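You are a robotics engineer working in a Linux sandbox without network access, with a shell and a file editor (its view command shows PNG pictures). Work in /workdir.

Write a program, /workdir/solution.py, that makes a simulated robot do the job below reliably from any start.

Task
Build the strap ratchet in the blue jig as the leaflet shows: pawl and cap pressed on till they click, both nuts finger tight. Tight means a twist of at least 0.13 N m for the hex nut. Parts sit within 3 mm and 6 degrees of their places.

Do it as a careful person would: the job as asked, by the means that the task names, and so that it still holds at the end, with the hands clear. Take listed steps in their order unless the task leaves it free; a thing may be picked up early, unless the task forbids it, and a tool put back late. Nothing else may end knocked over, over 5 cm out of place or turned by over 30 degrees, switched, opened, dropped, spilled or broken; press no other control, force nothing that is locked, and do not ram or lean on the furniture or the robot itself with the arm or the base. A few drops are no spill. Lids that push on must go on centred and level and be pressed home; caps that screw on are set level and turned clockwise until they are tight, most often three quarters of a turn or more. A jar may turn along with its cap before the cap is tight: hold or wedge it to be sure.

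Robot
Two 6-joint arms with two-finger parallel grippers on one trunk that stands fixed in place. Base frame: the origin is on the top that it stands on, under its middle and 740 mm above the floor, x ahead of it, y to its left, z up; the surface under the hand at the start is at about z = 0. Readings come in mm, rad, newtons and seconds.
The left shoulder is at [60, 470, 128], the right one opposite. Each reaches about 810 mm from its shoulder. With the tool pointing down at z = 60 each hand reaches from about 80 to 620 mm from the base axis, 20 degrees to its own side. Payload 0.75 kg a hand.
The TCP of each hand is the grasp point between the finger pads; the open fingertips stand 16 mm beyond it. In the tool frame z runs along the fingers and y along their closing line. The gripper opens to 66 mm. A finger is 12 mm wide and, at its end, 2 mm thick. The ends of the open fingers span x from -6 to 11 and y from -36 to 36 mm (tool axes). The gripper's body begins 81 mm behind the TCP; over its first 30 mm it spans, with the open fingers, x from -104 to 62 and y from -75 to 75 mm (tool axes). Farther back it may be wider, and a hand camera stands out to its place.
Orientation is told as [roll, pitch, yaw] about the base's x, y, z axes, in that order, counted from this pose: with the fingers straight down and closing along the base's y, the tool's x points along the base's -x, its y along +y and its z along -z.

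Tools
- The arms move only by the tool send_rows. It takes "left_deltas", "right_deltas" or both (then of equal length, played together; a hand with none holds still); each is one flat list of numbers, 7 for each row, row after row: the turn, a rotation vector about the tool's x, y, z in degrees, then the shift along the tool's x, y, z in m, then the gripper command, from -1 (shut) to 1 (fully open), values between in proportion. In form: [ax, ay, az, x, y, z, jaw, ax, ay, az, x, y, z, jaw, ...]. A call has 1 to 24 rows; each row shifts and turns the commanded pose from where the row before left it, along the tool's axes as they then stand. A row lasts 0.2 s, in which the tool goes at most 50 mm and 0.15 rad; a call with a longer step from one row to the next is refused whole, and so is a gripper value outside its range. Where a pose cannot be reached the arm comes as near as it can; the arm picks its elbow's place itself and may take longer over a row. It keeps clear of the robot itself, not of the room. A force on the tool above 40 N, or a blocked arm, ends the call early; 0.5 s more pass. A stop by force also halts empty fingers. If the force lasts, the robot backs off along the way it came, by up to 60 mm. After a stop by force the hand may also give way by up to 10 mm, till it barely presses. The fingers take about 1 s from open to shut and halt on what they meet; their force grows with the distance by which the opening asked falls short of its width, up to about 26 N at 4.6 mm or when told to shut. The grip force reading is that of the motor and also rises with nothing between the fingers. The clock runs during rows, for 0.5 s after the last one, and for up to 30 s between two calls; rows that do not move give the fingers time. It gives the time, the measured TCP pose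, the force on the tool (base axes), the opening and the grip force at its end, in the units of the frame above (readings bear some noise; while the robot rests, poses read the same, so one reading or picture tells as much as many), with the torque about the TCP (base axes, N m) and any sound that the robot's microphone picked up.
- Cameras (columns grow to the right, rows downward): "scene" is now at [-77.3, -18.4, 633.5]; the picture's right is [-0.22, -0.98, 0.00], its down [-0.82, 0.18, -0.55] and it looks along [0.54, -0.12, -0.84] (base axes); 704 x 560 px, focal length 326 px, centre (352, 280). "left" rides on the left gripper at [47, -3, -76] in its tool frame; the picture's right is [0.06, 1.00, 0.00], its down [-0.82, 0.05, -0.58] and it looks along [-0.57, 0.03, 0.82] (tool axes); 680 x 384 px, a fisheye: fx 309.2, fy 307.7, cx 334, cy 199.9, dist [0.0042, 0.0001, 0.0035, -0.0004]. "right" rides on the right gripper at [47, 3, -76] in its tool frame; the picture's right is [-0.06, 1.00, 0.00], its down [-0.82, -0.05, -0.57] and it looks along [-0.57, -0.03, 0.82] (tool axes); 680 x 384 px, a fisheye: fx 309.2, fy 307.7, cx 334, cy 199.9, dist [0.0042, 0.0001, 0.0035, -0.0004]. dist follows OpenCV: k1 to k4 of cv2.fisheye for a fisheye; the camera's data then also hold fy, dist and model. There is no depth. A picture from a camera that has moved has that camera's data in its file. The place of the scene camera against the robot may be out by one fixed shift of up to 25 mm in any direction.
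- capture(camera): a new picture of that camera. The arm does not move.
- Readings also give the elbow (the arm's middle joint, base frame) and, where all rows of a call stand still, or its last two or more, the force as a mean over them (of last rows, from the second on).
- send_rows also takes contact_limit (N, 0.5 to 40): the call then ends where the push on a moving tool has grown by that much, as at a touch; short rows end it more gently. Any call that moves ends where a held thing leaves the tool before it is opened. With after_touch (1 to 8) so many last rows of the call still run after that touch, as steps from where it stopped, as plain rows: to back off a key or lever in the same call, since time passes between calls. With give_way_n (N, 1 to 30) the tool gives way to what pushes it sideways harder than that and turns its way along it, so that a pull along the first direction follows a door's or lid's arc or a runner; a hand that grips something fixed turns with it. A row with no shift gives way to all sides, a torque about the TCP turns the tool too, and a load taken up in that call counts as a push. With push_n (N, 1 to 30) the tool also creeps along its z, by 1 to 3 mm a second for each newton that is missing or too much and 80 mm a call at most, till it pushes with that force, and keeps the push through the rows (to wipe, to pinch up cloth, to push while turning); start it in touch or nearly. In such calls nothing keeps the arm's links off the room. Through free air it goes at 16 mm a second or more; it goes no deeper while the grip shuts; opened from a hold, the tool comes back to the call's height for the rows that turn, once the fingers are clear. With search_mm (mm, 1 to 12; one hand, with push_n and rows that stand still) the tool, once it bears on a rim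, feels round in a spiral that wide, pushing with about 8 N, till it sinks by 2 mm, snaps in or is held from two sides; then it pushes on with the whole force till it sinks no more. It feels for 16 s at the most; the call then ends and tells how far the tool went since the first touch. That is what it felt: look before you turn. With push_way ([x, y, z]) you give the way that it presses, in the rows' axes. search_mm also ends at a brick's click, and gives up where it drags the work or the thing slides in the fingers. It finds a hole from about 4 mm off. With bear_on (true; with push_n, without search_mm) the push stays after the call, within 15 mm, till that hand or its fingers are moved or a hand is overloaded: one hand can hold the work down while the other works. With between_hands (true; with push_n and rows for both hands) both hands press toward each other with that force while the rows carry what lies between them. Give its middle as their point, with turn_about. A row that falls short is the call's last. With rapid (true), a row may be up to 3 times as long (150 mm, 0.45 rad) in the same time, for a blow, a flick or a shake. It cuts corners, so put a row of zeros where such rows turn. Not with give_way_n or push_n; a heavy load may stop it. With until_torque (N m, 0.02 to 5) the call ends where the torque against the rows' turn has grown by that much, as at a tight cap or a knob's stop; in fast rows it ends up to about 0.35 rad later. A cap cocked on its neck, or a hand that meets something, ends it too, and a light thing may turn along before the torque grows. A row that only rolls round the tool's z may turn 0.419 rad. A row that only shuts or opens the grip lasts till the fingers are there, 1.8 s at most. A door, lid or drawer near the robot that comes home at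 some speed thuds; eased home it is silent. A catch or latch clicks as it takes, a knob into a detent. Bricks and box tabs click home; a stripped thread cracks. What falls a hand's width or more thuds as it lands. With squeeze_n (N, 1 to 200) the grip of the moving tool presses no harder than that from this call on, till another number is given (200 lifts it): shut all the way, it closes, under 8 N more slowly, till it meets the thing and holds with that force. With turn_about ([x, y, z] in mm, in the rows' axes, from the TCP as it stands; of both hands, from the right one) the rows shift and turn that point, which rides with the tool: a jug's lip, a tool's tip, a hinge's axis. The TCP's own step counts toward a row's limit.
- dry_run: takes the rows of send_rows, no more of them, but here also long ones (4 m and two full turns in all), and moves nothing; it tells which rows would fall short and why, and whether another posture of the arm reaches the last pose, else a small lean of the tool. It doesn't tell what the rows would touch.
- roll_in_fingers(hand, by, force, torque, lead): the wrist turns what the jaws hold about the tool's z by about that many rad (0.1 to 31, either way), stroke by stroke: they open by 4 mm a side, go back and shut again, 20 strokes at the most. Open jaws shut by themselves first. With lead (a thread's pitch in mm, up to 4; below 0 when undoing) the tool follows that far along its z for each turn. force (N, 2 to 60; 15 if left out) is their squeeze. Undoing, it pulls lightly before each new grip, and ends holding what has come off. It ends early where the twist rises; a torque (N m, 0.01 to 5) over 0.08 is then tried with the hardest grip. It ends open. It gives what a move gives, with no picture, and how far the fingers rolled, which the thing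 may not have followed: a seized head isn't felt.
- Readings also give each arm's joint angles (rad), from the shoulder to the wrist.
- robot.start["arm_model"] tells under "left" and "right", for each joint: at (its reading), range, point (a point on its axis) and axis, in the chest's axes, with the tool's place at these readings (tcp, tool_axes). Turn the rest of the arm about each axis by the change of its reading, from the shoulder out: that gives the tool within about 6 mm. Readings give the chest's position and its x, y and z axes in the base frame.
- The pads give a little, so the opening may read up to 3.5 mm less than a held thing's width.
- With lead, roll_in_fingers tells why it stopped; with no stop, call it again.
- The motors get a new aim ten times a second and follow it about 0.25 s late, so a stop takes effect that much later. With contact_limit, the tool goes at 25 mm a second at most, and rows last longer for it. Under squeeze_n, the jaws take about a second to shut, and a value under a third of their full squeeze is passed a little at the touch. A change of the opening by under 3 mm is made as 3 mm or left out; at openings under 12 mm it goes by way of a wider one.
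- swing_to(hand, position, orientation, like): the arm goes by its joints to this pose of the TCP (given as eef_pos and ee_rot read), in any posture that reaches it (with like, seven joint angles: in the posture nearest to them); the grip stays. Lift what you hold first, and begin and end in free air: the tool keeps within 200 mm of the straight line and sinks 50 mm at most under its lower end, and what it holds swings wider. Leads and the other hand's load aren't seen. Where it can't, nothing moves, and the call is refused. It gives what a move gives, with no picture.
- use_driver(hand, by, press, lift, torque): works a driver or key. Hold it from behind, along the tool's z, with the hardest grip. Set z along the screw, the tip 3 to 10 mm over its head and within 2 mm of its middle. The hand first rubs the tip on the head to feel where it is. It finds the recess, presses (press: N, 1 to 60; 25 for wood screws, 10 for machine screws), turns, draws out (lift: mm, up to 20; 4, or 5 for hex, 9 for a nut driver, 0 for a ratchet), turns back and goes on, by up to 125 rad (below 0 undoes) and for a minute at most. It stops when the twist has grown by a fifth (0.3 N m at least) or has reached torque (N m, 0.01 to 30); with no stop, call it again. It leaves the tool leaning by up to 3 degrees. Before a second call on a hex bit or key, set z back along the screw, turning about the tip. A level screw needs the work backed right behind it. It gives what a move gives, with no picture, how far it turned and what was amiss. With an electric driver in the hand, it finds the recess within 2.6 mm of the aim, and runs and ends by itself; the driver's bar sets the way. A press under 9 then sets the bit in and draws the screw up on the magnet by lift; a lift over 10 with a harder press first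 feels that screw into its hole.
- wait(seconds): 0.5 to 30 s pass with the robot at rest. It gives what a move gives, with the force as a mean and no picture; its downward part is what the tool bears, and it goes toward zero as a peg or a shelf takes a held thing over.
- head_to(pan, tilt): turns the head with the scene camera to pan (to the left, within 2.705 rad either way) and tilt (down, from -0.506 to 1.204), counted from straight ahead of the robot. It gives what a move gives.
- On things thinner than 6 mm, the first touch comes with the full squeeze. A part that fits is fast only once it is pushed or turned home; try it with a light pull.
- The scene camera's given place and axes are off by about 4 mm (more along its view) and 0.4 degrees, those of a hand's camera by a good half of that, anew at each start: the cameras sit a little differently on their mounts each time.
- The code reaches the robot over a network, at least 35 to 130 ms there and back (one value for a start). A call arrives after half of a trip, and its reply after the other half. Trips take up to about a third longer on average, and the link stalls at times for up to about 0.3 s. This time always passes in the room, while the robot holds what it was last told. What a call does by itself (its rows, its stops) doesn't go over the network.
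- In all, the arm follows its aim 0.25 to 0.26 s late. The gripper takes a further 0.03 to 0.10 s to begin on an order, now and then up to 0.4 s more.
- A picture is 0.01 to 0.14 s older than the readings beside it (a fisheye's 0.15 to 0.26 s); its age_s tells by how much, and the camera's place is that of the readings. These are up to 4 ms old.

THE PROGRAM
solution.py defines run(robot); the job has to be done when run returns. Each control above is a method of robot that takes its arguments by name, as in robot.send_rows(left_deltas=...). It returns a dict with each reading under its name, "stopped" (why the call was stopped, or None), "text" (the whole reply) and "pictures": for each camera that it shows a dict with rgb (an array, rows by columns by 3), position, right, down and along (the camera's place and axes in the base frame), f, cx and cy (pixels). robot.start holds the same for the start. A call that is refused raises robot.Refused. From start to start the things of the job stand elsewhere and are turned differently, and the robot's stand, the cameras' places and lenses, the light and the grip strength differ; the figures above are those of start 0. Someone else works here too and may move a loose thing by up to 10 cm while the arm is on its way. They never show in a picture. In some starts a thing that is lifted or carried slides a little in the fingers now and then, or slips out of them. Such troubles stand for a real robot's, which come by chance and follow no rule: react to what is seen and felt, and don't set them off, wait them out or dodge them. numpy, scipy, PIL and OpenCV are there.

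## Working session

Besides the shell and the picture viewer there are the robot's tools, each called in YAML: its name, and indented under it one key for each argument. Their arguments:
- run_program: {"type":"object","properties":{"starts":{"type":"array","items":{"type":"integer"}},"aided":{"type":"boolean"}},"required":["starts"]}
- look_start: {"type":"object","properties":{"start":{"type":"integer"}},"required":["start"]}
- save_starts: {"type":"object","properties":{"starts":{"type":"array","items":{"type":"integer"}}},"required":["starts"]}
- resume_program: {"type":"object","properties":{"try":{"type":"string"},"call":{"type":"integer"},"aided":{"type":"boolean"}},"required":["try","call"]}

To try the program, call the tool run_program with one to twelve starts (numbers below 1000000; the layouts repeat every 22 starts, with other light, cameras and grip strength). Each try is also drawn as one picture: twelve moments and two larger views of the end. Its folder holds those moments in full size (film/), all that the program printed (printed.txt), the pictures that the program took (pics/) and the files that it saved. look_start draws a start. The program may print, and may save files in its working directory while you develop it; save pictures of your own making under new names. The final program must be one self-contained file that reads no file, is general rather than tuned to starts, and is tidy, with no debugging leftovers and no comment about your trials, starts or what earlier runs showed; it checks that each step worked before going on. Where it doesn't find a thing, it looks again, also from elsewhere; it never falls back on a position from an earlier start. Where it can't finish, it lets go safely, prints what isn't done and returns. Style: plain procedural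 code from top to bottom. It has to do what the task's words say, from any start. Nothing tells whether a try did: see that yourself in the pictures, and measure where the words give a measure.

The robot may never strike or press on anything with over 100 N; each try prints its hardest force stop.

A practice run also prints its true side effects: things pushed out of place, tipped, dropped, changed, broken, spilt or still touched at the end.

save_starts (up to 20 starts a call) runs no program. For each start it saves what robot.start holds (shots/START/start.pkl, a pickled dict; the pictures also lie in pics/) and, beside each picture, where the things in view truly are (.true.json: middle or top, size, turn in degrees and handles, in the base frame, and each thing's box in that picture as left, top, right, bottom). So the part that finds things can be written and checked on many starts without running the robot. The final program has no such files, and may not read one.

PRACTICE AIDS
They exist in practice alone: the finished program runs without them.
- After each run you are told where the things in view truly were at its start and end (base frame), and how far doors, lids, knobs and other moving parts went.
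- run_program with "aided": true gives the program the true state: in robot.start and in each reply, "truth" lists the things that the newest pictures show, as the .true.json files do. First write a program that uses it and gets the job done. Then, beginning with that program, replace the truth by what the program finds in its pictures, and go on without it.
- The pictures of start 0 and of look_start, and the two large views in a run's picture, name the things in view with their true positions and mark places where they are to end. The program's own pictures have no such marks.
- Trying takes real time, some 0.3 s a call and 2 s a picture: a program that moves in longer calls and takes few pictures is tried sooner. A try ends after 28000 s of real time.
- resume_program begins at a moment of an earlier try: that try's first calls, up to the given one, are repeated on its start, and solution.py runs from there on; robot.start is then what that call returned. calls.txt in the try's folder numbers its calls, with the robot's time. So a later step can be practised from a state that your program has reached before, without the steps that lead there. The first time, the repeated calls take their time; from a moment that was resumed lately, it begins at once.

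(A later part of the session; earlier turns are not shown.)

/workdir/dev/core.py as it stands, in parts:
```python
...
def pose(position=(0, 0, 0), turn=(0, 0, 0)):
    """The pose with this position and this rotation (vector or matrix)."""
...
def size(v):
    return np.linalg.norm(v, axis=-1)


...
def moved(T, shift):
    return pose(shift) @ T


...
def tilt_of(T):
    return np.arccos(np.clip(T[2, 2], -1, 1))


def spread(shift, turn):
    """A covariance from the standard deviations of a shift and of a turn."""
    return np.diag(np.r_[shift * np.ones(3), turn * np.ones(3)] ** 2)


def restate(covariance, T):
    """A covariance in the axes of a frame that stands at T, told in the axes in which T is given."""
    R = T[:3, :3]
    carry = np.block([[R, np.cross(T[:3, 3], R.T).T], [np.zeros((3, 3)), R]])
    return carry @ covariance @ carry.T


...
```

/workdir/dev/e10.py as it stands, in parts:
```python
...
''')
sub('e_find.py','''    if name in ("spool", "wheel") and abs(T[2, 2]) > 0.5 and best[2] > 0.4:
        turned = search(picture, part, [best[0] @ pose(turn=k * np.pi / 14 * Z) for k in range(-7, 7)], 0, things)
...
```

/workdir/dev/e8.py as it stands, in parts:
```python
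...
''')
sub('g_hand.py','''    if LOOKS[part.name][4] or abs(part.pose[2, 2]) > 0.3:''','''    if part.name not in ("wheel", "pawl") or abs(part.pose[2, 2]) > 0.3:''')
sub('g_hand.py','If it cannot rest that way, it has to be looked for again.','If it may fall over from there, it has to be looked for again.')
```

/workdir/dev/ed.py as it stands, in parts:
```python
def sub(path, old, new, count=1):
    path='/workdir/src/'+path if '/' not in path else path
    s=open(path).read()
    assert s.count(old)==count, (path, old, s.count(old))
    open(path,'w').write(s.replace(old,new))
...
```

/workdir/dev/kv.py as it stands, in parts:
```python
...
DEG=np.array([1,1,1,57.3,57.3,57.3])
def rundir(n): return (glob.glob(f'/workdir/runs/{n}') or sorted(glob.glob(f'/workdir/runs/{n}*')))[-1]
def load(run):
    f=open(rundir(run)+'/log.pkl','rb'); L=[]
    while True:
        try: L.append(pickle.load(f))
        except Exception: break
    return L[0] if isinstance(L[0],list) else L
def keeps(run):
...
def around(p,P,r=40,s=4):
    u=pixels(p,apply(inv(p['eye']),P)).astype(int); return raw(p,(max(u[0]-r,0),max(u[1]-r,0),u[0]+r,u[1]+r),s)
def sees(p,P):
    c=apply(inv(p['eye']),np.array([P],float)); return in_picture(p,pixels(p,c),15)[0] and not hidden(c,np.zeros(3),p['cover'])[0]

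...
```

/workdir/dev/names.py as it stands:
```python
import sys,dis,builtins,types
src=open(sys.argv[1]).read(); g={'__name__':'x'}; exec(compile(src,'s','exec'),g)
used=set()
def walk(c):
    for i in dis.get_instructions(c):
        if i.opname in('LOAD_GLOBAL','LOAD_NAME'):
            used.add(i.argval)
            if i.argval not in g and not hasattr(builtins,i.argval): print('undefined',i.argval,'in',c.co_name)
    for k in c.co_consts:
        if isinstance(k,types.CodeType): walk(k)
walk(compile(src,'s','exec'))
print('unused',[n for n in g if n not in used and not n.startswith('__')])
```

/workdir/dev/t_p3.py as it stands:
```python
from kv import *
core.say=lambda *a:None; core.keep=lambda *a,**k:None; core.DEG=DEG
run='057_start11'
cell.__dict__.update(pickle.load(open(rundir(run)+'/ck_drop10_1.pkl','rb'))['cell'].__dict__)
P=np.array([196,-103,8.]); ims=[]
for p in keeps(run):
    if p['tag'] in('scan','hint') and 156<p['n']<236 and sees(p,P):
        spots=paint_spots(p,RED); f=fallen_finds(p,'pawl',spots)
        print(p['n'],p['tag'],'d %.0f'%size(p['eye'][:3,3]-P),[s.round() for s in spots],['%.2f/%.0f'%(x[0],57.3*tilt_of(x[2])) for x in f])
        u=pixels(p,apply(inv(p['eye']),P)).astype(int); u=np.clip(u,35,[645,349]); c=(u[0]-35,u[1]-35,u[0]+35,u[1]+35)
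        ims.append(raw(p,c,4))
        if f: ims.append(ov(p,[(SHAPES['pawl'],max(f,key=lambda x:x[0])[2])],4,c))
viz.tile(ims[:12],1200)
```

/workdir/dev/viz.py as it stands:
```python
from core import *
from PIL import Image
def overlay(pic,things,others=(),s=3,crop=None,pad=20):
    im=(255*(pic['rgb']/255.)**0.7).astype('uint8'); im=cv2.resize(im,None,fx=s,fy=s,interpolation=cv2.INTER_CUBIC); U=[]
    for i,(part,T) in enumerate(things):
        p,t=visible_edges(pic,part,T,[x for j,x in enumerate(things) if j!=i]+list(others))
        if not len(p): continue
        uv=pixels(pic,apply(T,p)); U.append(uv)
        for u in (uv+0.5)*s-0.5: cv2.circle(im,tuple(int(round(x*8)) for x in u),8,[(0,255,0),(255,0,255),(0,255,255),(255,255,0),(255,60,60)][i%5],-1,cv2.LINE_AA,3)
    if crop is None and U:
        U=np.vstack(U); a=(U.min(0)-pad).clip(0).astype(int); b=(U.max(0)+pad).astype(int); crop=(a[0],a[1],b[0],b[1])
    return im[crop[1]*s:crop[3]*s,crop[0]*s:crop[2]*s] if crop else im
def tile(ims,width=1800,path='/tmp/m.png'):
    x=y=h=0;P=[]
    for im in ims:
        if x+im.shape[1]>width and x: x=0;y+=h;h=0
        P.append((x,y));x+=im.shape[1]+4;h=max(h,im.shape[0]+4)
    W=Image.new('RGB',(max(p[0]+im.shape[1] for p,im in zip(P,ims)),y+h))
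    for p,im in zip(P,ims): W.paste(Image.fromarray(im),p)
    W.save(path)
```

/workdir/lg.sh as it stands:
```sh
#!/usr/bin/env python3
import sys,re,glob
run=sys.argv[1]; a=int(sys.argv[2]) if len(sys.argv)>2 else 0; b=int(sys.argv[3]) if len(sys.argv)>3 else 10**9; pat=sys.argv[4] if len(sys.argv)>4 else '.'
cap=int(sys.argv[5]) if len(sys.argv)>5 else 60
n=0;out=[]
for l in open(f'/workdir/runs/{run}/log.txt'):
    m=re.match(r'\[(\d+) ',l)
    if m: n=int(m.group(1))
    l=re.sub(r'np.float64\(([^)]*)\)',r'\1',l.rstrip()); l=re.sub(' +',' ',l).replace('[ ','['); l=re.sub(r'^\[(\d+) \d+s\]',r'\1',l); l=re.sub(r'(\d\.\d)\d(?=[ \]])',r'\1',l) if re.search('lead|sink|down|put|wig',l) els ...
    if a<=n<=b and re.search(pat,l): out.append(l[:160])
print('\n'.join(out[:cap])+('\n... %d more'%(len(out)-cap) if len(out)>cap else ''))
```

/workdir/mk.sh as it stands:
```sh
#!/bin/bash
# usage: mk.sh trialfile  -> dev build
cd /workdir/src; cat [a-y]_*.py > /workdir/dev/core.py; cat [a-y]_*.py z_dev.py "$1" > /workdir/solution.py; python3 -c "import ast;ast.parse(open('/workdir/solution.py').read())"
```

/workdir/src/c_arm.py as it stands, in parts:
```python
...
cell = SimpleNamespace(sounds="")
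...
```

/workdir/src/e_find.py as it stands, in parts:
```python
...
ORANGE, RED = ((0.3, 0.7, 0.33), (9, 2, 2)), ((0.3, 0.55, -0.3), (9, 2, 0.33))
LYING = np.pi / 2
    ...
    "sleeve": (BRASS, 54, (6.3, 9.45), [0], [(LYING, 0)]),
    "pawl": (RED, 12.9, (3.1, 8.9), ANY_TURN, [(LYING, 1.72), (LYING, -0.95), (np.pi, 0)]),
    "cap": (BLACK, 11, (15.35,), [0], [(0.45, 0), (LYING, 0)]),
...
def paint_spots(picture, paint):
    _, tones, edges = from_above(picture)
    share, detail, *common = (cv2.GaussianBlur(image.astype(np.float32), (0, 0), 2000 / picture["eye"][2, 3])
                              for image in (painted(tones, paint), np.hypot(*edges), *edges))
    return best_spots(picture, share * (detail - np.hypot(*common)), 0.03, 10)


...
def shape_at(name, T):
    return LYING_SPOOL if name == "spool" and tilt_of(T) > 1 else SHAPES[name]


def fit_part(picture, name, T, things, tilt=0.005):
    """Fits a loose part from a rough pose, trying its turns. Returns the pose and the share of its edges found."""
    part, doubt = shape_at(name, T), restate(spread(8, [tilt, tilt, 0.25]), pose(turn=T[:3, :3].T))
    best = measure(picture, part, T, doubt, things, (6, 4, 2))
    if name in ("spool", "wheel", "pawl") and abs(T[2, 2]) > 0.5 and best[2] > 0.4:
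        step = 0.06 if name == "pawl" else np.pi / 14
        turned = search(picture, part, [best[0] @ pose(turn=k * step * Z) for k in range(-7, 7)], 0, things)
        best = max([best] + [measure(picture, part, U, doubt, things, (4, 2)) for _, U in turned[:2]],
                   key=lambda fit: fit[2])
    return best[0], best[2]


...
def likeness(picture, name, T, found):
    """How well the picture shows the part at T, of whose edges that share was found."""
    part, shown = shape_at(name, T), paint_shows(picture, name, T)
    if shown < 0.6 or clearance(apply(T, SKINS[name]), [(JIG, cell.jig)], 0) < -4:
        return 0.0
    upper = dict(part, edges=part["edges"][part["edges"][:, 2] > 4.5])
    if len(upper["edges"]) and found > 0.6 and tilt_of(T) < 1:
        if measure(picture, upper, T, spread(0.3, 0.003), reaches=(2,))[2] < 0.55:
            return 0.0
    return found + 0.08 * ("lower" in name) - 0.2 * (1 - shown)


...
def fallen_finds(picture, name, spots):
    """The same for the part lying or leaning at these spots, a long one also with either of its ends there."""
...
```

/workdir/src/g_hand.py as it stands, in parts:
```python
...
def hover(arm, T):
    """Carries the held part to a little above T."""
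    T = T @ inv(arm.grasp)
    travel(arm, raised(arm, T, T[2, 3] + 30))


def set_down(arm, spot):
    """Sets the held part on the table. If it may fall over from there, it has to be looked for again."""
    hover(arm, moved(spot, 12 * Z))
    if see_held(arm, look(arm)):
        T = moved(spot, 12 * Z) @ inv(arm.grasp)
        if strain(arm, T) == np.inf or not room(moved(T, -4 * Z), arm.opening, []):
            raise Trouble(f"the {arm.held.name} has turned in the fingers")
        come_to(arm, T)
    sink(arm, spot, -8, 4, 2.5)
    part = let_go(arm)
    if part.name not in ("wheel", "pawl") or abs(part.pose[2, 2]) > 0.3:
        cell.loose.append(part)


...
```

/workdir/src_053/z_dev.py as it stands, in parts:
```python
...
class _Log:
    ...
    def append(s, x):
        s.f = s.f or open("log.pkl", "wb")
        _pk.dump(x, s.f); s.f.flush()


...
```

```bash
cd /workdir && python3 - <<'E'
import sys; sys.path.insert(0,'/workdir/dev')
from ed import *
sub('g_hand.py','''    """Sets the held part on the table. If it may fall over from there, it has to be looked for again."""
    hover(arm, moved(spot, 12 * Z))
''','''    """Sets the held part on the table. If it may topple from there, it has to be looked for again."""
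    shaky = arm.held.name == "wheel" or arm.held.name == "pawl" and arm.held.pose[2, 2] < -0.5
    hover(arm, moved(spot, 12 * Z))
''')
sub('g_hand.py','''    if part.name not in ("wheel", "pawl") or abs(part.pose[2, 2]) > 0.3:
''','''    if not shaky or abs(part.pose[2, 2]) > 0.3:
''')
sub('e_find.py','''    part, doubt = shape_at(name, T), restate(spread(8, [tilt, tilt, 0.25]), pose(turn=T[:3, :3].T))
''','''    part, doubt = shape_at(name, T), restate(spread(8, [tilt, tilt, 0.25]), pose(turn=T[:3, :3].T))
    doubt += spread(0, [0, 0, 0.1 * (name == "pawl")])
''')
sub('e_find.py','''    return found + 0.08 * ("lower" in name) - 0.2 * (1 - shown)
''','''    return found + 0.08 * ("lower" in name) + 0.06 * (name == "pawl") - 0.2 * (1 - shown)
''')
E
cat dev/ed.py | head -20; ./mk.sh /workdir/trials/d21.py && cd dev && time python3 t_p3.py; cd ..; ./lg.sh 057_start4 100 200 'KNOWN|DROP|GOT|TROUBLE|=====|LOST|GAVE' 30
```

```text
def sub(path, old, new, count=1):
    path='/workdir/src/'+path if '/' not in path else path
    s=open(path).read()
    assert s.count(old)==count, (path, old, s.count(old))
    open(path,'w').write(s.replace(old,new))
def fn(path, name, new):
    """replace top-level function"""
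    import re
    path='/workdir/src/'+path
    s=open(path).read()
    m=re.search(r'^def %s\(.*?(?=^\S|\Z)'%name, s, re.S|re.M) if False else None
    i=s.index('def %s('%name); j=i+4
    m=re.search(r'\n\n+(?=\S)', s[j:])
    end=j+m.start()+1 if m else len(s)
    open(path,'w').write(s[:i]+new.strip('\n')+'\n'+s[end:] if new.strip() else s[:i]+s[end:].lstrip('\n'))
167 scan d 344 [array([ 208., -101.,   10.])] ['0.79/90', '0.78/90', '0.61/90', '0.59/90']
170 scan d 371 [array([ 209., -101.,   10.])] ['0.77/90', '0.74/0', '0.61/90', '0.77/90']
172 scan d 334 [array([ 207., -100.,   10.])] ['0.74/90', '0.59/90', '0.74/90', '0.00/0']
174 hint d 226 [array([ 206., -101.,   10.])] ['0.79/90', '0.79/90', '0.53/90', '0.60/180']
176 scan d 350 [array([ 207., -102.,   10.])] ['0.90/90', '0.89/90', '0.56/90', '0.64/0']
187 scan d 597 [] []
192 scan d 581 [] []
199 scan d 429 [array([ 204., -101.,   10.])] ['0.87/90', '0.88/90', '0.74/0', '0.68/90']
206 scan d 409 [array([ 211., -101.,   10.])] ['1.05/90', '0.67/90', '1.05/90', '0.71/0']
214 scan d 367 [array([ 209., -101.,   10.])] ['0.77/90', '0.61/90', '0.73/90', '0.77/90']
235 hint d 225 [array([ 206., -102.,   10.])] ['0.80/90', '0.79/90', '0.46/90', '0.64/180']
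110 DROP pawl [220.22 -88.1 203.66]
120 KNOWN [(array([208., -107., 10.]), 0)] [([202.0, -99.0, 7.0], 180)]
120 ===== pawl stops 0 right from [208. -107. 10.] tilt 0 lean 20 turn 150 to [362. 47. 95.] [1.04 0.85 0.8 0. 1.14 -0.01]
128 GOT pawl tilt 1 [([202.0, -97.0, 44.0], 180)]
130 DROP pawl [218.11 -95.08 131.96]
138 KNOWN [(array([260., -90., 7.]), 0)] [([253.0, -83.0, 7.0], 0)]
138 ===== pawl stops 0 right from [260. -90. 7.] tilt 0 lean 20 turn 150 to [362. 47. 95.] [1.04 0.85 0.8 0. 1.14 -0.01]
150 GOT pawl tilt 1 [([255.0, -81.0, 39.0], 0)]
152 DROP pawl [273.13 -66.37 202.89]
161 KNOWN [(array([295., -111., 10.]), 0)] [([292.0, -107.0, 7.0], 180)]
161 ===== pawl stops 0 right from [295. -111. 10.] tilt 0 lean 20 turn 165 to [362. 47. 95.] [1.01 0.87 0.77 0.11 1.17 -0.33]
169 GOT pawl tilt 5 [([293.0, -105.0, 38.0], 180)]
187 ===== wheel stops 0 right from [369. -373. 24.] tilt 0 lean 10 turn -39 to [357. -8. 29.] [1.01 0.86 1.01 -0.02 1.1 0.14]
197 DROP wheel [374.18 -370.65 179.77]
real	0m15.210s
user	0m14.312s
sys	0m0.658s
```

```bash
cd /workdir && sed 's/    return \[(10, 3), (2, 3).*/    return [(10, 5)]/' trials/d21.py > trials/d22.py && grep -n -A1 "def PLAN" trials/d22.py && ./mk.sh /workdir/trials/d22.py && python3 dev/names.py solution.py
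```

```text
55:def PLAN(rng):
56-    return [(10, 5)]
unused ['_os', 'restore', 'final_run']
```

run_program:
  starts: [4,11,2,9]
  aided: true

```text
start 4: the program ran to its end; ended at 694 s after 282 calls; force stops 0; side effects: none; picture: runs/058_start4/film.png
truly, at the start (base frame, mm): slotted spool middle [197.0, -390.0, 49.0], turned -5.0 degrees; lower handle arm middle [422.0, 349.0, 67.0], turned -70.0 degrees; toothed wheel middle [363.0, -265.0, 23.0], turned -87.0 degrees; lower frame plate middle [353.0, 319.0, 59.0], turned -70.0 degrees; spacer sleeve middle [274.0, -396.0, 36.0], turned 8.0 degrees; handle grip middle [167.0, -294.0, 35.0], turned 88.0 degrees; upper frame plate middle [282.0, 294.0, 28.0], turned -70.0 degrees; toothed wheel middle [368.0, -364.0, 23.0], turned -87.0 degrees; upper handle arm middle [210.0, 273.0, 23.0], turned -70.0 degrees; locking pawl middle [201.0, -129.0, 7.0], turned 24.0 degrees; spool cap middle [492.0, -112.0, 7.0], turned 101.0 degrees; hex nut middle [338.0, -499.0, 6.0], turned -34.0 degrees; hex nut middle [225.0, -11.0, 6.0], turned -80.0 degrees; plate rest middle [319.0, 310.0, 11.0], turned -70.0 degrees; ratchet parts board middle [366.0, -324.0, 14.0], turned -87.0 degrees; leaflet middle [642.0, 75.0, 133.0], turned -86.0 degrees
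truly, at the end (base frame, mm): slotted spool middle [197.0, -390.0, 49.0], turned -5.0 degrees; lower handle arm middle [422.0, 349.0, 67.0], turned -70.0 degrees; toothed wheel middle [363.0, -265.0, 23.0], turned -87.0 degrees; lower frame plate middle [353.0, 319.0, 59.0], turned -70.0 degrees; spacer sleeve middle [274.0, -396.0, 36.0], turned 8.0 degrees; handle grip middle [167.0, -294.0, 35.0], turned 88.0 degrees; upper frame plate middle [282.0, 294.0, 28.0], turned -70.0 degrees; toothed wheel middle [368.0, -364.0, 23.0], turned -87.0 degrees; upper handle arm middle [210.0, 273.0, 23.0], turned -70.0 degrees; locking pawl middle [189.0, -139.0, 19.0], turned -148.0 degrees; spool cap middle [492.0, -112.0, 7.0], turned 101.0 degrees; hex nut middle [338.0, -499.0, 6.0], turned -34.0 degrees; hex nut middle [225.0, -11.0, 6.0], turned -80.0 degrees; ratchet parts board middle [366.0, -324.0, 14.0], turned -87.0 degrees; plate rest middle [319.0, 310.0, 11.0], turned -70.0 degrees
.51/90 0.00/0 0.00/0 0.43/180 0.50/90 0.48/90 0.40/0
[278 686s] LOST pawl not found: pawl
[282 694s] end wall 587 cpu 100 rss 206

start 11: the program ran to its end; ended at 638 s after 313 calls; force stops 0; side effects: none; picture: runs/058_start11/film.png
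truly, at the start (base frame, mm): slotted spool middle [96.0, -335.0, 49.0], turned -24.0 degrees; lower handle arm middle [423.0, 243.0, 67.0], turned -98.0 degrees; toothed wheel middle [350.0, -240.0, 23.0], turned -90.0 degrees; lower frame plate middle [348.0, 248.0, 59.0], turned -98.0 degrees; spacer sleeve middle [474.0, -124.0, 27.0], turned -12.0 degrees; handle grip middle [462.0, -45.0, 35.0], turned -13.0 degrees; upper frame plate middle [273.0, 258.0, 28.0], turned -98.0 degrees; toothed wheel middle [350.0, -340.0, 23.0], turned -90.0 degrees; upper handle arm middle [200.0, 274.0, 23.0], turned -98.0 degrees; locking pawl middle [581.0, -282.0, 7.0], turned 178.0 degrees; spool cap middle [232.0, -458.0, 7.0], turned -127.0 degrees; hex nut middle [89.0, -131.0, 6.0], turned 4.0 degrees; hex nut middle [369.0, -470.0, 6.0], turned 159.0 degrees; ratchet parts board middle [350.0, -300.0, 14.0], turned -90.0 degrees; plate rest middle [313.0, 256.0, 11.0], turned -98.0 degrees; leaflet middle [646.0, 54.0, 133.0], turned -96.0 degrees
truly, at the end (base frame, mm): slotted spool middle [96.0, -335.0, 49.0], turned -24.0 degrees; toothed wheel middle [350.0, -240.0, 23.0], turned -90.0 degrees; lower frame plate middle [348.0, 248.0, 59.0], turned -98.0 degrees; spacer sleeve middle [474.0, -124.0, 27.0], turned -12.0 degrees; handle grip middle [462.0, -45.0, 35.0], turned -13.0 degrees; upper frame plate middle [273.0, 258.0, 28.0], turned -98.0 degrees; toothed wheel middle [350.0, -340.0, 23.0], turned -90.0 degrees; upper handle arm middle [200.0, 274.0, 23.0], turned -98.0 degrees; locking pawl middle [129.0, 32.0, 7.0], turned 149.0 degrees; spool cap middle [232.0, -458.0, 7.0], turned -127.0 degrees; hex nut middle [89.0, -131.0, 6.0], turned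 4.0 degrees; hex nut middle [369.0, -470.0, 6.0], turned 159.0 degrees; plate rest middle [313.0, 256.0, 11.0], turned -98.0 degrees; ratchet parts board middle [350.0, -300.0, 14.0], turned -90.0 degrees
.  0.3 1. ]
[306 625s]    sink [-0.28  1.79  0.65 -0.03  0.17 -0.34] pull [ 0.9  0.4 -2.5]
[313 638s] end wall 544 cpu 85 rss 210

start 2: the program ran to its end; ended at 589 s after 290 calls; force stops 0; side effects: none; picture: runs/058_start2/film.png
truly, at the start (base frame, mm): slotted spool middle [531.0, -182.0, 49.0], turned -80.0 degrees; lower handle arm middle [467.0, 323.0, 67.0], turned -98.0 degrees; toothed wheel middle [334.0, -175.0, 23.0], turned -89.0 degrees; lower frame plate middle [392.0, 327.0, 59.0], turned -98.0 degrees; spacer sleeve middle [271.0, 34.0, 27.0], turned -17.0 degrees; handle grip middle [498.0, -108.0, 35.0], turned -63.0 degrees; upper frame plate middle [318.0, 337.0, 28.0], turned -98.0 degrees; toothed wheel middle [335.0, -275.0, 23.0], turned -89.0 degrees; upper handle arm middle [244.0, 353.0, 23.0], turned -98.0 degrees; locking pawl middle [447.0, -86.0, 7.0], turned -97.0 degrees; spool cap middle [383.0, -419.0, 7.0], turned -157.0 degrees; hex nut middle [195.0, -24.0, 6.0], turned -135.0 degrees; hex nut middle [513.0, -270.0, 6.0], turned -78.0 degrees; ratchet parts board middle [335.0, -235.0, 14.0], turned -89.0 degrees; plate rest middle [358.0, 335.0, 11.0], turned -98.0 degrees; leaflet middle [645.0, 117.0, 133.0], turned -93.0 degrees
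truly, at the end (base frame, mm): slotted spool middle [531.0, -182.0, 49.0], turned -80.0 degrees; lower handle arm middle [467.0, 323.0, 67.0], turned -98.0 degrees; toothed wheel middle [334.0, -175.0, 23.0], turned -89.0 degrees; lower frame plate middle [392.0, 327.0, 59.0], turned -98.0 degrees; spacer sleeve middle [271.0, 34.0, 27.0], turned -17.0 degrees; handle grip middle [498.0, -108.0, 35.0], turned -63.0 degrees; upper frame plate middle [318.0, 337.0, 28.0], turned -98.0 degrees; toothed wheel middle [335.0, -275.0, 23.0], turned -89.0 degrees; upper handle arm middle [244.0, 353.0, 23.0], turned -98.0 degrees; locking pawl middle [200.0, 177.0, 7.0], turned 150.0 degrees; spool cap middle [383.0, -419.0, 7.0], turned -157.0 degrees; hex nut middle [195.0, -24.0, 6.0], turned -135.0 degrees; hex nut middle [513.0, -270.0, 6.0], turned -78.0 degrees; plate rest middle [358.0, 335.0, 11.0], turned -98.0 degrees; ratchet parts board middle [335.0, -235.0, 14.0], turned -89.0 degrees
 -1.2  0.1]
[283 577s]    sink [-1.84 -0.53  0.77  0.21  0.68  0.37] pull [-1.1 -1.  -3.1]
[290 589s] end wall 498 cpu 80 rss 209

start 9: the program ran to its end; ended at 504 s after 252 calls; force stops 0; side effects: none; picture: runs/058_start9/film.png
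truly, at the start (base frame, mm): slotted spool middle [539.0, -345.0, 49.0], turned -111.0 degrees; lower handle arm middle [422.0, 292.0, 67.0], turned -70.0 degrees; toothed wheel middle [350.0, -240.0, 23.0], turned -90.0 degrees; lower frame plate middle [353.0, 262.0, 59.0], turned -70.0 degrees; spacer sleeve middle [453.0, -141.0, 27.0], turned -99.0 degrees; handle grip middle [117.0, -341.0, 35.0], turned -94.0 degrees; upper frame plate middle [282.0, 237.0, 28.0], turned -70.0 degrees; toothed wheel middle [350.0, -340.0, 23.0], turned -90.0 degrees; upper handle arm middle [210.0, 216.0, 23.0], turned -70.0 degrees; locking pawl middle [231.0, -39.0, 7.0], turned -32.0 degrees; spool cap middle [226.0, -467.0, 7.0], turned -59.0 degrees; hex nut middle [114.0, -172.0, 6.0], turned 70.0 degrees; hex nut middle [179.0, 74.0, 6.0], turned -93.0 degrees; plate rest middle [319.0, 253.0, 11.0], turned -70.0 degrees; ratchet parts board middle [350.0, -300.0, 14.0], turned -90.0 degrees; leaflet middle [627.0, -16.0, 133.0], turned -86.0 degrees
truly, at the end (base frame, mm): slotted spool middle [539.0, -345.0, 49.0], turned -111.0 degrees; lower handle arm middle [422.0, 292.0, 67.0], turned -70.0 degrees; toothed wheel middle [350.0, -240.0, 23.0], turned -90.0 degrees; lower frame plate middle [353.0, 262.0, 59.0], turned -70.0 degrees; spacer sleeve middle [453.0, -141.0, 27.0], turned -99.0 degrees; handle grip middle [117.0, -341.0, 35.0], turned -94.0 degrees; upper frame plate middle [282.0, 237.0, 28.0], turned -70.0 degrees; toothed wheel middle [350.0, -340.0, 23.0], turned -90.0 degrees; upper handle arm middle [210.0, 216.0, 23.0], turned -70.0 degrees; locking pawl middle [123.0, -7.0, 7.0], turned -177.0 degrees; spool cap middle [226.0, -467.0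, 7.0], turned -59.0 degrees; hex nut middle [114.0, -172.0, 6.0], turned 70.0 degrees; hex nut middle [179.0, 74.0, 6.0], turned -93.0 degrees; ratchet parts board middle [350.0, -300.0, 14.0], turned -90.0 degrees; plate rest middle [319.0, 253.0, 11.0], turned -70.0 degrees
  1.5 -2.1]
[245 490s]    sink [ 0.96  3.16  0.12  0.38  0.02 -0.1 ] pull [ 1.3  1.9 -5.9]
[252 504s] end wall 429 cpu 65 rss 219
```

```bash
cd /workdir; for s in 4 11 2 9; do echo == $s; ./lg.sh 058_start$s 95 400 'KNOWN|DROP|GOT|TROUBLE|=====|LOST|GAVE|SLID|closed' 45 | cut -c1-130; done
```

```text
== 4
100 ===== pawl stops 0 right from [207. -135. 6.] tilt 0 lean 20 turn 150 to [363. 47. 95.] [1.04 0.85 0.79 0. 1.14 -0.01]
108 closed 15.9 short -0.1
112 DROP pawl [223.21 -109.99 202.13]
121 KNOWN [(array([224., -121., 12.]), 0)] [([215.0, -116.0, 7.0], 180)]
121 ===== pawl stops 0 right from [224. -121. 12.] tilt 0 lean 20 turn 150 to [363. 47. 95.] [1.04 0.85 0.79 0. 1.14 -0.01]
124 ===== pawl stops 2 right from [220. -122. 8.] tilt 180 lean 140 turn 153 to [192. -134. 15.] [1.41 0.91 1.24 -0.4 1.79 2.45]
131 closed 15.9 short -0.1
278 LOST pawl not found: pawl
== 11
104 ===== pawl stops 0 right from [576. -284. 8.] tilt 0 lean 20 turn 165 to [349. 55. 96.] [1.03 0.87 0.77 0.11 1.17 -0.31]
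110 closed 16.3 short -0.2
114 DROP pawl [557.49 -200.57 199.96]
124 KNOWN [(array([548., -229., 12.]), 90)] [([555.0, -228.0, 8.0], 90)]
124 ===== pawl stops 2 right from [548. -229. 12.] tilt 90 lean 106 turn 80 to [243. -106. 15.] [1. 0.48 1.76 0.34 0.78 1.91]
133 closed 16.5 short 1.9
149 ===== pawl stops 1 right from [232. -103. 9.] tilt 90 lean 49 turn -100 to [162. -24. 0.] [1.02 0.9 1.25 0.78 1.44 -2.24]
155 closed 16.6 short 0.2
170 ===== pawl stops 0 left from [161. -33. 6.] tilt 0 lean -0 turn 135 to [349. 55. 96.] [-0.95 0.75 0.95 -0. 1.45 -1.75]
179 closed 16.8 short -2.8
181 GOT pawl tilt 2 [([164.0, -37.0, 37.0], 1)]
183 DROP pawl [195.97 -16.29 192.75]
192 KNOWN [(array([135., -59., 6.]), 0)] [([141.0, -61.0, 7.0], 0)]
193 ===== pawl stops 0 left from [135. -59. 6.] tilt 0 lean -0 turn 135 to [349. 55. 96.] [-0.95 0.75 0.95 -0. 1.45 -1.75]
201 closed 16.9 short 0.3
203 GOT pawl tilt 1 [([142.0, -64.0, 38.0], 0)]
205 DROP pawl [169.87 -37.65 195.17]
214 KNOWN [(array([127., -84., 7.]), 0)] [([133.0, -85.0, 7.0], 0)]
215 ===== pawl stops 0 left from [127. -84. 7.] tilt 0 lean 10 turn 135 to [349. 55. 96.] [-0.88 0.73 0.99 -0.17 1.41 -1.66]
223 closed 16.9 short -1.6
225 GOT pawl tilt 2 [([133.0, -87.0, 38.0], 0)]
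227 DROP pawl [158.71 -60.6 196.02]
244 KNOWN [(array([92., -103., 4.]), 90)] [([98.0, -105.0, 5.0], 90)]
246 ===== pawl stops 1 right from [92. -103. 4.] tilt 90 lean 49 turn 56 to [128. -10. 0.] [1.11 0.93 1.19 0.77 1.47 -2.23]
256 closed 15.9 short -0.3
271 ===== pawl stops 0 left from [126. 0. 6.] tilt 0 lean -0 turn 135 to [349. 55. 96.] [-0.95 0.75 0.95 -0. 1.45 -1.75]
279 closed 16.9 short 0.8
281 GOT pawl tilt 0 [([131.0, -1.0, 38.0], 0)]
283 DROP pawl [127.59 -17.34 174.24]
289 KNOWN [(array([123., 17., 8.]), 0)] [([128.0, 14.0, 7.0], 0)]
290 ===== pawl stops 0 left from [123. 17. 8.] tilt 0 lean -0 turn 135 to [349. 55. 96.] [-0.95 0.75 0.95 -0. 1.45 -1.75]
295 closed 16.9 short -0.6
297 GOT pawl tilt 1 [([129.0, 11.0, 38.0], 0)]
== 2
102 closed 16.8 short -0.2
115 ===== pawl stops 0 left from [196. 73. 8.] tilt 0 lean -0 turn 135 to [350. 101. 97.] [-0.9 0.61 1.17 0. 1.36 -1.7 ]
123 closed 16.8 short -0.4
127 DROP pawl [231.97 81.07 200.45]
139 KNOWN [(array([186., 49., 7.]), 0)] [([190.0, 52.0, 7.0], 0)]
139 ===== pawl stops 0 left from [186. 49. 7.] tilt 0 lean -0 turn 135 to [350. 101. 97.] [-0.9 0.61 1.17 0. 1.36 -1.7 ]
144 closed 16.8 short 0.2
146 GOT pawl tilt 1 [([191.0, 52.0, 37.0], 0)]
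148 DROP pawl [290.29 77.65 196.46]
158 KNOWN [(array([205., 30., 8.]), 0)] [([211.0, 32.0, 7.0], 0)]
158 ===== pawl stops 0 left from [205. 30. 8.] tilt 0 lean -0 turn 135 to [350. 101. 97.] [-0.9 0.61 1.17 0. 1.36 -1.7 ]
164 closed 16.8 short -0.9
166 GOT pawl tilt 2 [([211.0, 31.0, 35.0], 0)]
168 DROP pawl [238.85 49.73 197.92]
175 KNOWN [(array([202., 1., 8.]), 0)] [([205.0, 3.0, 7.0], 0)]
176 ===== pawl stops 0 left from [202. 1. 8.] tilt 0 lean -0 turn 135 to [350. 101. 97.] [-0.9 0.61 1.17 0. 1.36 -1.7 ]
182 closed 16.8 short -0.8
184 GOT pawl tilt 1 [([205.0, 2.0, 36.0], 0)]
186 DROP pawl [197.23 10.51 170.69]
202 KNOWN [(array([224., -20., 5.]), 90)] [([229.0, -18.0, 5.0], 90)]
203 ===== pawl stops 2 right from [224. -20. 5.] tilt 90 lean 90 turn 57 to [113. -108. 15.] [1.42 0.47 1.73 0. 0.94 0.19]
208 closed 15.6 short -2.0
226 ===== pawl stops 1 right from [125. -103. 8.] tilt 90 lean 49 turn 56 to [185. 207. 0.] [1.35 1.04 0.97 0.39 0.3 -0.48]
234 closed 15.8 short 0.5
247 ===== pawl stops 0 left from [193. 212. 8.] tilt 0 lean -0 turn 150 to [350. 101. 97.] [-0.9 0.61 1.17 0. 1.36 -1.96]
255 closed 15.8 short 0.1
257 GOT pawl tilt 0 [([197.0, 213.0, 39.0], 1)]
259 DROP pawl [180.9 206.9 124.52]
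266 KNOWN [(array([199., 208., 8.]), 0)] [([203.0, 211.0, 7.0], 0)]
266 ===== pawl stops 0 left from [199. 208. 8.] tilt 0 lean -0 turn 150 to [350. 101. 97.] [-0.9 0.61 1.17 0. 1.36 -1.96]
272 closed 15.6 short -0.9
274 GOT pawl tilt 1 [([206.0, 208.0, 38.0], 1)]
== 9
99 closed 16.8 short -1.6
103 DROP pawl [228.33 -22.96 195.31]
118 KNOWN [(array([179., -99., 9.]), 90)] [([177.0, -101.0, 8.0], 90)]
124 ===== pawl stops 1 right from [179. -99. 9.] tilt 90 lean 49 turn -99 to [162. -24. 0.] [1.03 0.91 1.24 0.78 1.45 -2.24]
131 closed 16.5 short -0.4
145 ===== pawl stops 0 left from [160. -36. 7.] tilt 0 lean -0 turn 135 to [355. 58. 96.] [-0.94 0.75 0.94 0. 1.45 -1.76]
153 closed 16.8 short 0.8
155 GOT pawl tilt 1 [([158.0, -42.0, 38.0], 0)]
157 DROP pawl [263.93 5.94 193.11]
164 KNOWN [(array([172., -66., 6.]), 0)] [([170.0, -67.0, 7.0], 0)]
165 ===== pawl stops 0 left from [172. -66. 6.] tilt 0 lean 10 turn 135 to [355. 58. 96.] [-0.87 0.73 0.99 -0.17 1.41 -1.66]
171 closed 16.8 short -2.3
173 GOT pawl tilt 2 [([169.0, -69.0, 38.0], 0)]
175 DROP pawl [256.32 -14.82 192.52]
183 KNOWN [(array([134., -64., 4.]), 0)] [([130.0, -63.0, 7.0], 0)]
184 ===== pawl stops 0 left from [134. -64. 4.] tilt 0 lean 10 turn 165 to [355. 58. 96.] [-0.89 0.66 1.1 -0.14 1.28 -2.2 ]
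189 ===== pawl stops 0 left from [131. -61. 7.] tilt 0 lean 10 turn 165 to [355. 58. 96.] [-0.89 0.66 1.1 -0.14 1.28 -2.2 ]
194 closed 16.2 short -1.3
196 GOT pawl tilt 2 [([130.0, -66.0, 38.0], 0)]
198 DROP pawl [143.99 -56.81 149.1 ]
206 KNOWN [(array([122., -70., 9.]), 0)] [([120.0, -71.0, 7.0], 0)]
207 ===== pawl stops 0 left from [122. -70. 9.] tilt 0 lean 10 turn 165 to [355. 58. 96.] [-0.89 0.66 1.1 -0.14 1.28 -2.2 ]
214 closed 16.2 short -1.8
216 GOT pawl tilt 1 [([119.0, -74.0, 40.0], 1)]
218 DROP pawl [128.71 -62.49 124.91]
225 KNOWN [(array([120., -76., 6.]), 0)] [([118.0, -78.0, 7.0], 0)]
226 ===== pawl stops 0 left from [120. -76. 6.] tilt 0 lean 10 turn 165 to [355. 58. 96.] [-0.89 0.66 1.1 -0.14 1.28 -2.2 ]
232 closed 16.2 short -0.7
234 GOT pawl tilt 2 [([118.0, -81.0, 40.0], 0)]
```

```bash
cd /workdir && ./lg.sh 058_start4 121 200 '.' 45 | cut -c1-200; cd dev && cat > t_p4.py <<'E'
from kv import *
core.say=lambda *a:None; core.keep=lambda *a,**k:None; core.DEG=DEG
run='058_start4'
P=np.array([195,-141,15.]); ims=[]
for p in keeps(run):
    if 120<p['n']<200 and sees(p,P) and p['tag']!='jig':
        ims.append(around(p,P,45,3))
viz.tile(ims[:12],1100)
E
python3 t_p4.py
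```

```text
121 sweep 2 unseen 5 missing [] pawl 0.88
121 KNOWN [(array([224., -121., 12.]), 0)] [([215.0, -116.0, 7.0], 180)]
121 ===== pawl stops 0 right from [224. -121. 12.] tilt 0 lean 20 turn 150 to [363. 47. 95.] [1.04 0.85 0.79 0. 1.14 -0.01]
124 seen pawl found 0.94 tilt 180 [0.34 -0.04 8.82 -166.59 68.22 0. ]
124 ===== pawl stops 2 right from [220. -122. 8.] tilt 180 lean 140 turn 153 to [192. -134. 15.] [1.41 0.91 1.24 -0.4 1.79 2.45]
127 seen pawl found 0.94 tilt 180 [0.41 -0.29 -0.87 -0. 0. -0.25]
128 down [-0.1 -0.0 5.3] lag -0.7
129 down [0.5 -1.2 -0.3] lag -1.2
130 down [0.8 -0.1 -0.0] lag -1.3
131 closed 15.9 short -0.1
133 held found 0.96 [-1.07 0.18 1.08 0.48 1.52 -0.22] w 15.9 rounds 0
136 held found 0.90 [-0.38 -0.06 0.51 0.06 0.65 0.06] w 15.6 rounds 0
138 sink [7.4 -2.8 1.2 -0.1 -0.1 -0.1] pull [-1.3 1.8 1.5]
139 sink [4.1 -1.9 1. -0.0 -0.2 -0.1 ] pull [-1.1 1.6 0.9]
140 sink [0. -0.6 1.5 -0.0 -0.3 -0.0] pull [-1.1 2.1 1.2]
141 sink [-4.3 0.7 1.5 0.1 -0.1 -0.1] pull [-1. 2.2 1.8]
142 sink [-5.6 0.9 1.3 -0.0 -0.1 0.1] pull [-1. 2. -1.]
143 sink [-5.7 0.9 1.3 -0.0 -0.0 0.2] pull [-1. 2. -4.8]
154 sweep 3 unseen 1 missing ['pawl']
156 hint pawl 0.68 [205.5 -136.44 8.29] near 0.48/90 0.48/90 0.48/90 0.48/90 0.00/0 0.00/0 0.39/0 0.36/0 0.43/0 0.48/90 0.38/0
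```

View /tmp/m.png

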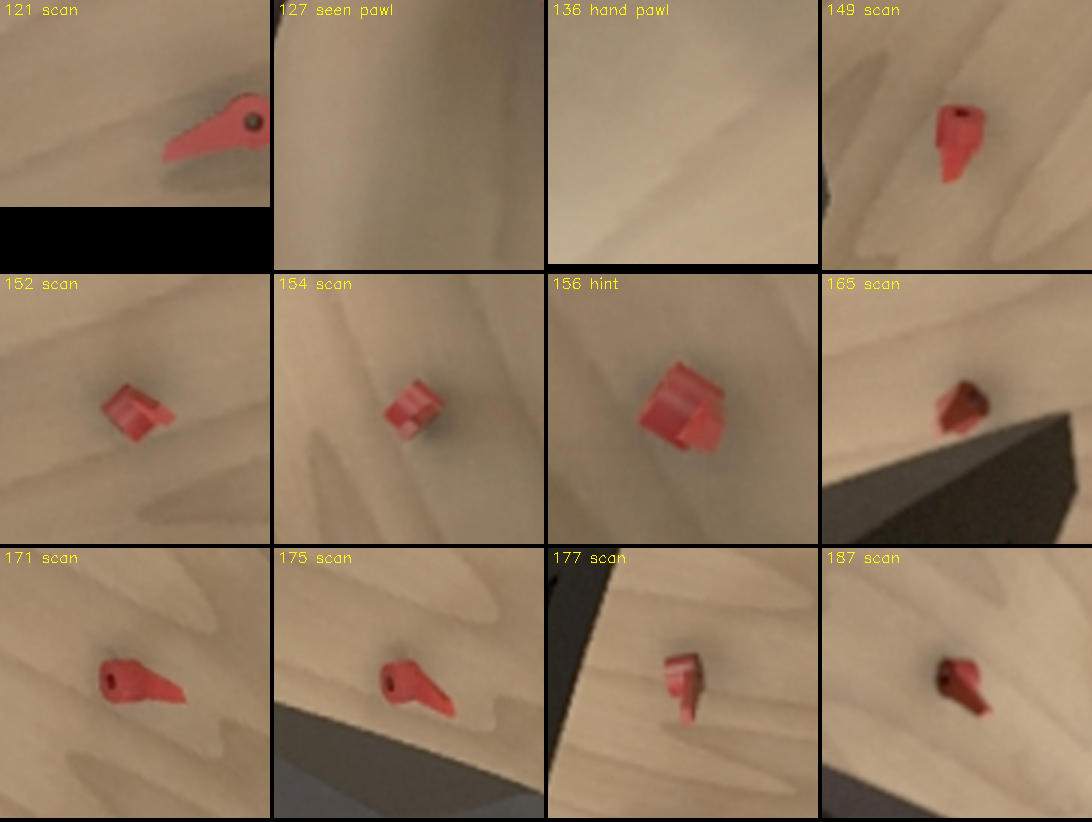

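```bash
cd /workdir && python3 - <<'E'
import sys; sys.path.insert(0,'/workdir/dev')
from ed import *
sub('g_hand.py','''    """Sets the held part on the table. If it may topple from there, it has to be looked for again."""
    shaky = arm.held.name == "wheel" or arm.held.name == "pawl" and arm.held.pose[2, 2] < -0.5
''','''    """Sets the held part on the table. A wheel topples from its rim and has to be looked for again."""
''')
sub('g_hand.py','''    if not shaky or abs(part.pose[2, 2]) > 0.3:
''','''    if part.name != "wheel" or abs(part.pose[2, 2]) > 0.3:
''')
sub('e_find.py','''[(LYING, 1.72), (LYING, -0.95), (np.pi, 0)]''','''[(LYING, 1.72), (LYING, -0.95), (LYING, 3.44), (np.pi, 0)]''')
E
./mk.sh /workdir/trials/d22.py; cd dev; cat > t_p5.py <<'E'
from kv import *
core.say=lambda *a:None; core.keep=lambda *a,**k:None; core.DEG=DEG
run='058_start4'
cell.__dict__.update(pickle.load(open(rundir(run)+'/ck_drop10_1.pkl','rb'))['cell'].__dict__)
P=np.array([195,-141,15.]); ims=[]
for p in keeps(run):
    if p['tag'] in('scan','hint') and 145<p['n']<180 and sees(p,P):
        spots=paint_spots(p,RED); f=fallen_finds(p,'pawl',spots)
        print(p['n'],p['tag'],'d %.0f'%size(p['eye'][:3,3]-P),[s.round() for s in spots],['%.2f/%.0f/%.2f'%(x[0],57.3*tilt_of(x[2]),x[2][2,0]) for x in f])
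E
python3 t_p5.py
```

```text
149 scan d 344 [array([ 197., -145.,   10.])] ['0.76/90/0.92', '0.78/90/0.92', '0.72/90/0.93', '0.57/90/0.96']
152 scan d 327 [array([ 196., -143.,   10.])] ['0.97/90/0.92', '0.99/90/0.92', '0.72/90/0.93', '0.96/90/0.92']
154 scan d 322 [array([ 196., -142.,   10.])] ['0.82/90/0.96', '0.82/90/0.96', '0.80/90/0.96', '0.93/90/0.96']
156 hint d 216 [array([ 196., -141.,   10.])] ['0.80/90/0.92', '0.38/90/0.96', '0.64/90/0.95', '0.80/90/0.92']
165 scan d 365 [array([ 194., -140.,   10.])] ['0.73/90/0.95', '0.65/90/0.18', '0.61/90/0.95', '0.76/90/0.18']
171 scan d 409 [array([ 198., -148.,   10.]), array([ 187., -114.,   10.])] ['0.69/90/0.96', '0.64/90/0.96', '0.80/90/0.92', '0.63/90/0.96', '0.62/90/0.13', '0.53/90/-0.60', '0.53/90/-0.59', '0.41/90/-0.56']
175 scan d 430 [array([ 195., -149.,   10.]), array([ 197., -107.,   10.])] ['0.70/90/0.95', '0.56/90/0.96', '0.75/90/0.92', '0.73/90/0.92', '0.60/90/-0.55', '0.63/90/0.13', '0.67/90/-0.61', '0.45/90/0.95']
177 scan d 400 [array([ 191., -144.,   10.])] ['0.72/90/0.97', '0.96/90/0.93', '0.71/90/0.97', '0.80/90/-0.55']
```

run_program:
  starts: [4]
  aided: true

```text
start 4: the program ran to its end; ended at 778 s after 332 calls; force stops 0; side effects: none; picture: runs/059_start4/film.png
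truly, at the start (base frame, mm): slotted spool middle [197.0, -390.0, 49.0], turned -5.0 degrees; lower handle arm middle [422.0, 349.0, 67.0], turned -70.0 degrees; toothed wheel middle [363.0, -265.0, 23.0], turned -87.0 degrees; lower frame plate middle [353.0, 319.0, 59.0], turned -70.0 degrees; spacer sleeve middle [274.0, -396.0, 36.0], turned 8.0 degrees; handle grip middle [167.0, -294.0, 35.0], turned 88.0 degrees; upper frame plate middle [282.0, 294.0, 28.0], turned -70.0 degrees; toothed wheel middle [368.0, -364.0, 23.0], turned -87.0 degrees; upper handle arm middle [210.0, 273.0, 23.0], turned -70.0 degrees; locking pawl middle [201.0, -129.0, 7.0], turned 24.0 degrees; spool cap middle [492.0, -112.0, 7.0], turned 101.0 degrees; hex nut middle [338.0, -499.0, 6.0], turned -34.0 degrees; hex nut middle [225.0, -11.0, 6.0], turned -80.0 degrees; plate rest middle [319.0, 310.0, 11.0], turned -70.0 degrees; ratchet parts board middle [366.0, -324.0, 14.0], turned -87.0 degrees; leaflet middle [642.0, 75.0, 133.0], turned -86.0 degrees
truly, at the end (base frame, mm): slotted spool middle [197.0, -390.0, 49.0], turned -5.0 degrees; lower handle arm middle [422.0, 349.0, 67.0], turned -70.0 degrees; toothed wheel middle [363.0, -265.0, 23.0], turned -87.0 degrees; lower frame plate middle [353.0, 319.0, 59.0], turned -70.0 degrees; spacer sleeve middle [274.0, -396.0, 36.0], turned 8.0 degrees; handle grip middle [167.0, -294.0, 35.0], turned 88.0 degrees; upper frame plate middle [282.0, 294.0, 28.0], turned -70.0 degrees; toothed wheel middle [368.0, -364.0, 23.0], turned -87.0 degrees; upper handle arm middle [210.0, 273.0, 23.0], turned -70.0 degrees; locking pawl middle [76.0, -17.0, 5.0], turned 94.0 degrees; spool cap middle [492.0, -112.0, 7.0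], turned 101.0 degrees; hex nut middle [338.0, -499.0, 6.0], turned -34.0 degrees; hex nut middle [225.0, -11.0, 6.0], turned -80.0 degrees; ratchet parts board middle [366.0, -324.0, 14.0], turned -87.0 degrees
s] TROUBLE the fingers missed the pawl
[328 769s] GAVE UP pawl [([76.0, -17.0, 5.0], 90)]
[332 778s] end wall 663 cpu 129 rss 209
```

```bash
cd /workdir; ./lg.sh 059_start4 95 400 'KNOWN|DROP|GOT|TROUBLE|=====|LOST|GAVE|SLID|closed|seen' 70 | cut -c1-140
```

```text
98 seen pawl found 0.89 tilt 0 [-0.24 0.9 0.95 0. -0. 0.29]
101 closed 16.1 short -1.8
105 DROP pawl [220.46 -112.79 201.16]
117 sweep 3 unseen 0 missing ['pawl']
119 KNOWN [(array([221., -119., 5.]), 90)] [([215.0, -113.0, 5.0], 90)]
119 ===== pawl stops 2 right from [221. -119. 5.] tilt 90 lean 90 turn 58 to [186. -114. 15.] [1.25 0.5 1.69 -0. 0.96 -0.54]
121 seen pawl found 0.91 tilt 90 [-0.86 -1.57 -0.93 -0.16 -0.26 0.24]
124 closed 16.1 short -0.2
140 ===== pawl stops 1 right from [195. -104. 5.] tilt 90 lean 49 turn 59 to [128. -10. 0.] [1.12 0.95 1.15 0.75 1.5 -2.24]
142 seen pawl found 0.86 tilt 90 [-0.41 -2.71 0.91 0.55 0.86 1.85]
146 closed 15.9 short -1.9
160 ===== pawl stops 0 left from [127. -1. 7.] tilt 0 lean -0 turn 135 to [362. 47. 96.] [-0.94 0.8 0.85 -0. 1.49 -1.73]
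165 seen pawl found 0.96 tilt 0 [0.47 0.39 0.79 -0. -0. -0.22]
168 closed 16.8 short 0.0
170 GOT pawl tilt 0 [([119.0, 2.0, 39.0], 0)]
172 DROP pawl [163. -15.14 199.84]
184 sweep 3 unseen 5 missing ['pawl']
189 KNOWN [(array([87., -16., 6.]), 90)] [([80.0, -14.0, 5.0], 90)]
190 ===== pawl stops 2 right from [87. -16. 6.] tilt 90 lean 106 turn -121 to [225. -116. 15.] [1.02 0.45 1.81 0.35 0.8 1.79]
193 seen pawl found 1.00 tilt 95 [-1.34 -1.67 -0.25 -4.82 1.16 1.44]
196 closed 29.7 short 6.7
196 TROUBLE the fingers missed the pawl
207 sweep 3 unseen 10 missing ['pawl']
210 KNOWN [(array([87., -17., 6.]), 90)] [([80.0, -14.0, 5.0], 90)]
211 ===== pawl stops 2 right from [87. -17. 6.] tilt 90 lean 106 turn -122 to [225. -116. 15.] [1.02 0.45 1.81 0.35 0.8 1.79]
214 seen pawl found 1.00 tilt 95 [-0.23 -1.24 -0.22 -5.07 1.21 1.62]
217 closed 29.4 short 7.1
217 TROUBLE the fingers missed the pawl
228 sweep 2 unseen 11 missing ['pawl']
234 KNOWN [(array([87., -16., 5.]), 90)] [([80.0, -14.0, 5.0], 90)]
236 ===== pawl stops 2 left from [87. -16. 5.] tilt 90 lean 106 turn -122 to [120. 24. 15.] [-1.39 0.82 1.17 -0.11 1.41 -0.36]
241 seen pawl found 1.00 tilt 95 [-1.68 -0.03 0.02 -5.56 0.81 0.2 ]
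243 closed 30.6 short 9.0
243 TROUBLE the fingers missed the pawl
256 sweep 3 unseen 10 missing ['pawl']
259 KNOWN [(array([87., -17., 6.]), 90)] [([80.0, -14.0, 5.0], 90)]
261 ===== pawl stops 2 left from [87. -17. 6.] tilt 90 lean 106 turn -122 to [120. 24. 15.] [-1.39 0.82 1.17 -0.1 1.41 -0.35]
266 seen pawl found 1.00 tilt 95 [-1.72 -0.96 0.13 -5.31 1.02 1.24]
269 closed 30.4 short 7.7
269 TROUBLE the fingers missed the pawl
283 sweep 3 unseen 8 missing ['pawl']
286 KNOWN [(array([84., -19., 7.]), 90)] [([77.0, -16.0, 5.0], 90)]
287 ===== pawl stops 2 right from [84. -19. 7.] tilt 90 lean 106 turn -122 to [225. -116. 15.] [1.01 0.45 1.8 0.35 0.8 1.77]
290 seen pawl found 1.00 tilt 95 [-0.54 -0.99 -0.49 -4.82 0.9 0.73]
293 closed 30.1 short 6.3
293 TROUBLE the fingers missed the pawl
313 sweep 5 unseen 8 missing ['pawl']
319 KNOWN [(array([83., -18., 6.]), 90)] [([77.0, -16.0, 5.0], 90)]
321 ===== pawl stops 2 left from [83. -18. 6.] tilt 90 lean 106 turn -122 to [120. 24. 15.] [-1.39 0.82 1.17 -0.11 1.41 -0.37]
326 seen pawl found 0.95 tilt 94 [-1.38 0.16 0.12 -4.54 0.85 0.83]
328 closed 30.4 short 8.6
328 TROUBLE the fingers missed the pawl
328 GAVE UP pawl [([76.0, -17.0, 5.0], 90)]
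```

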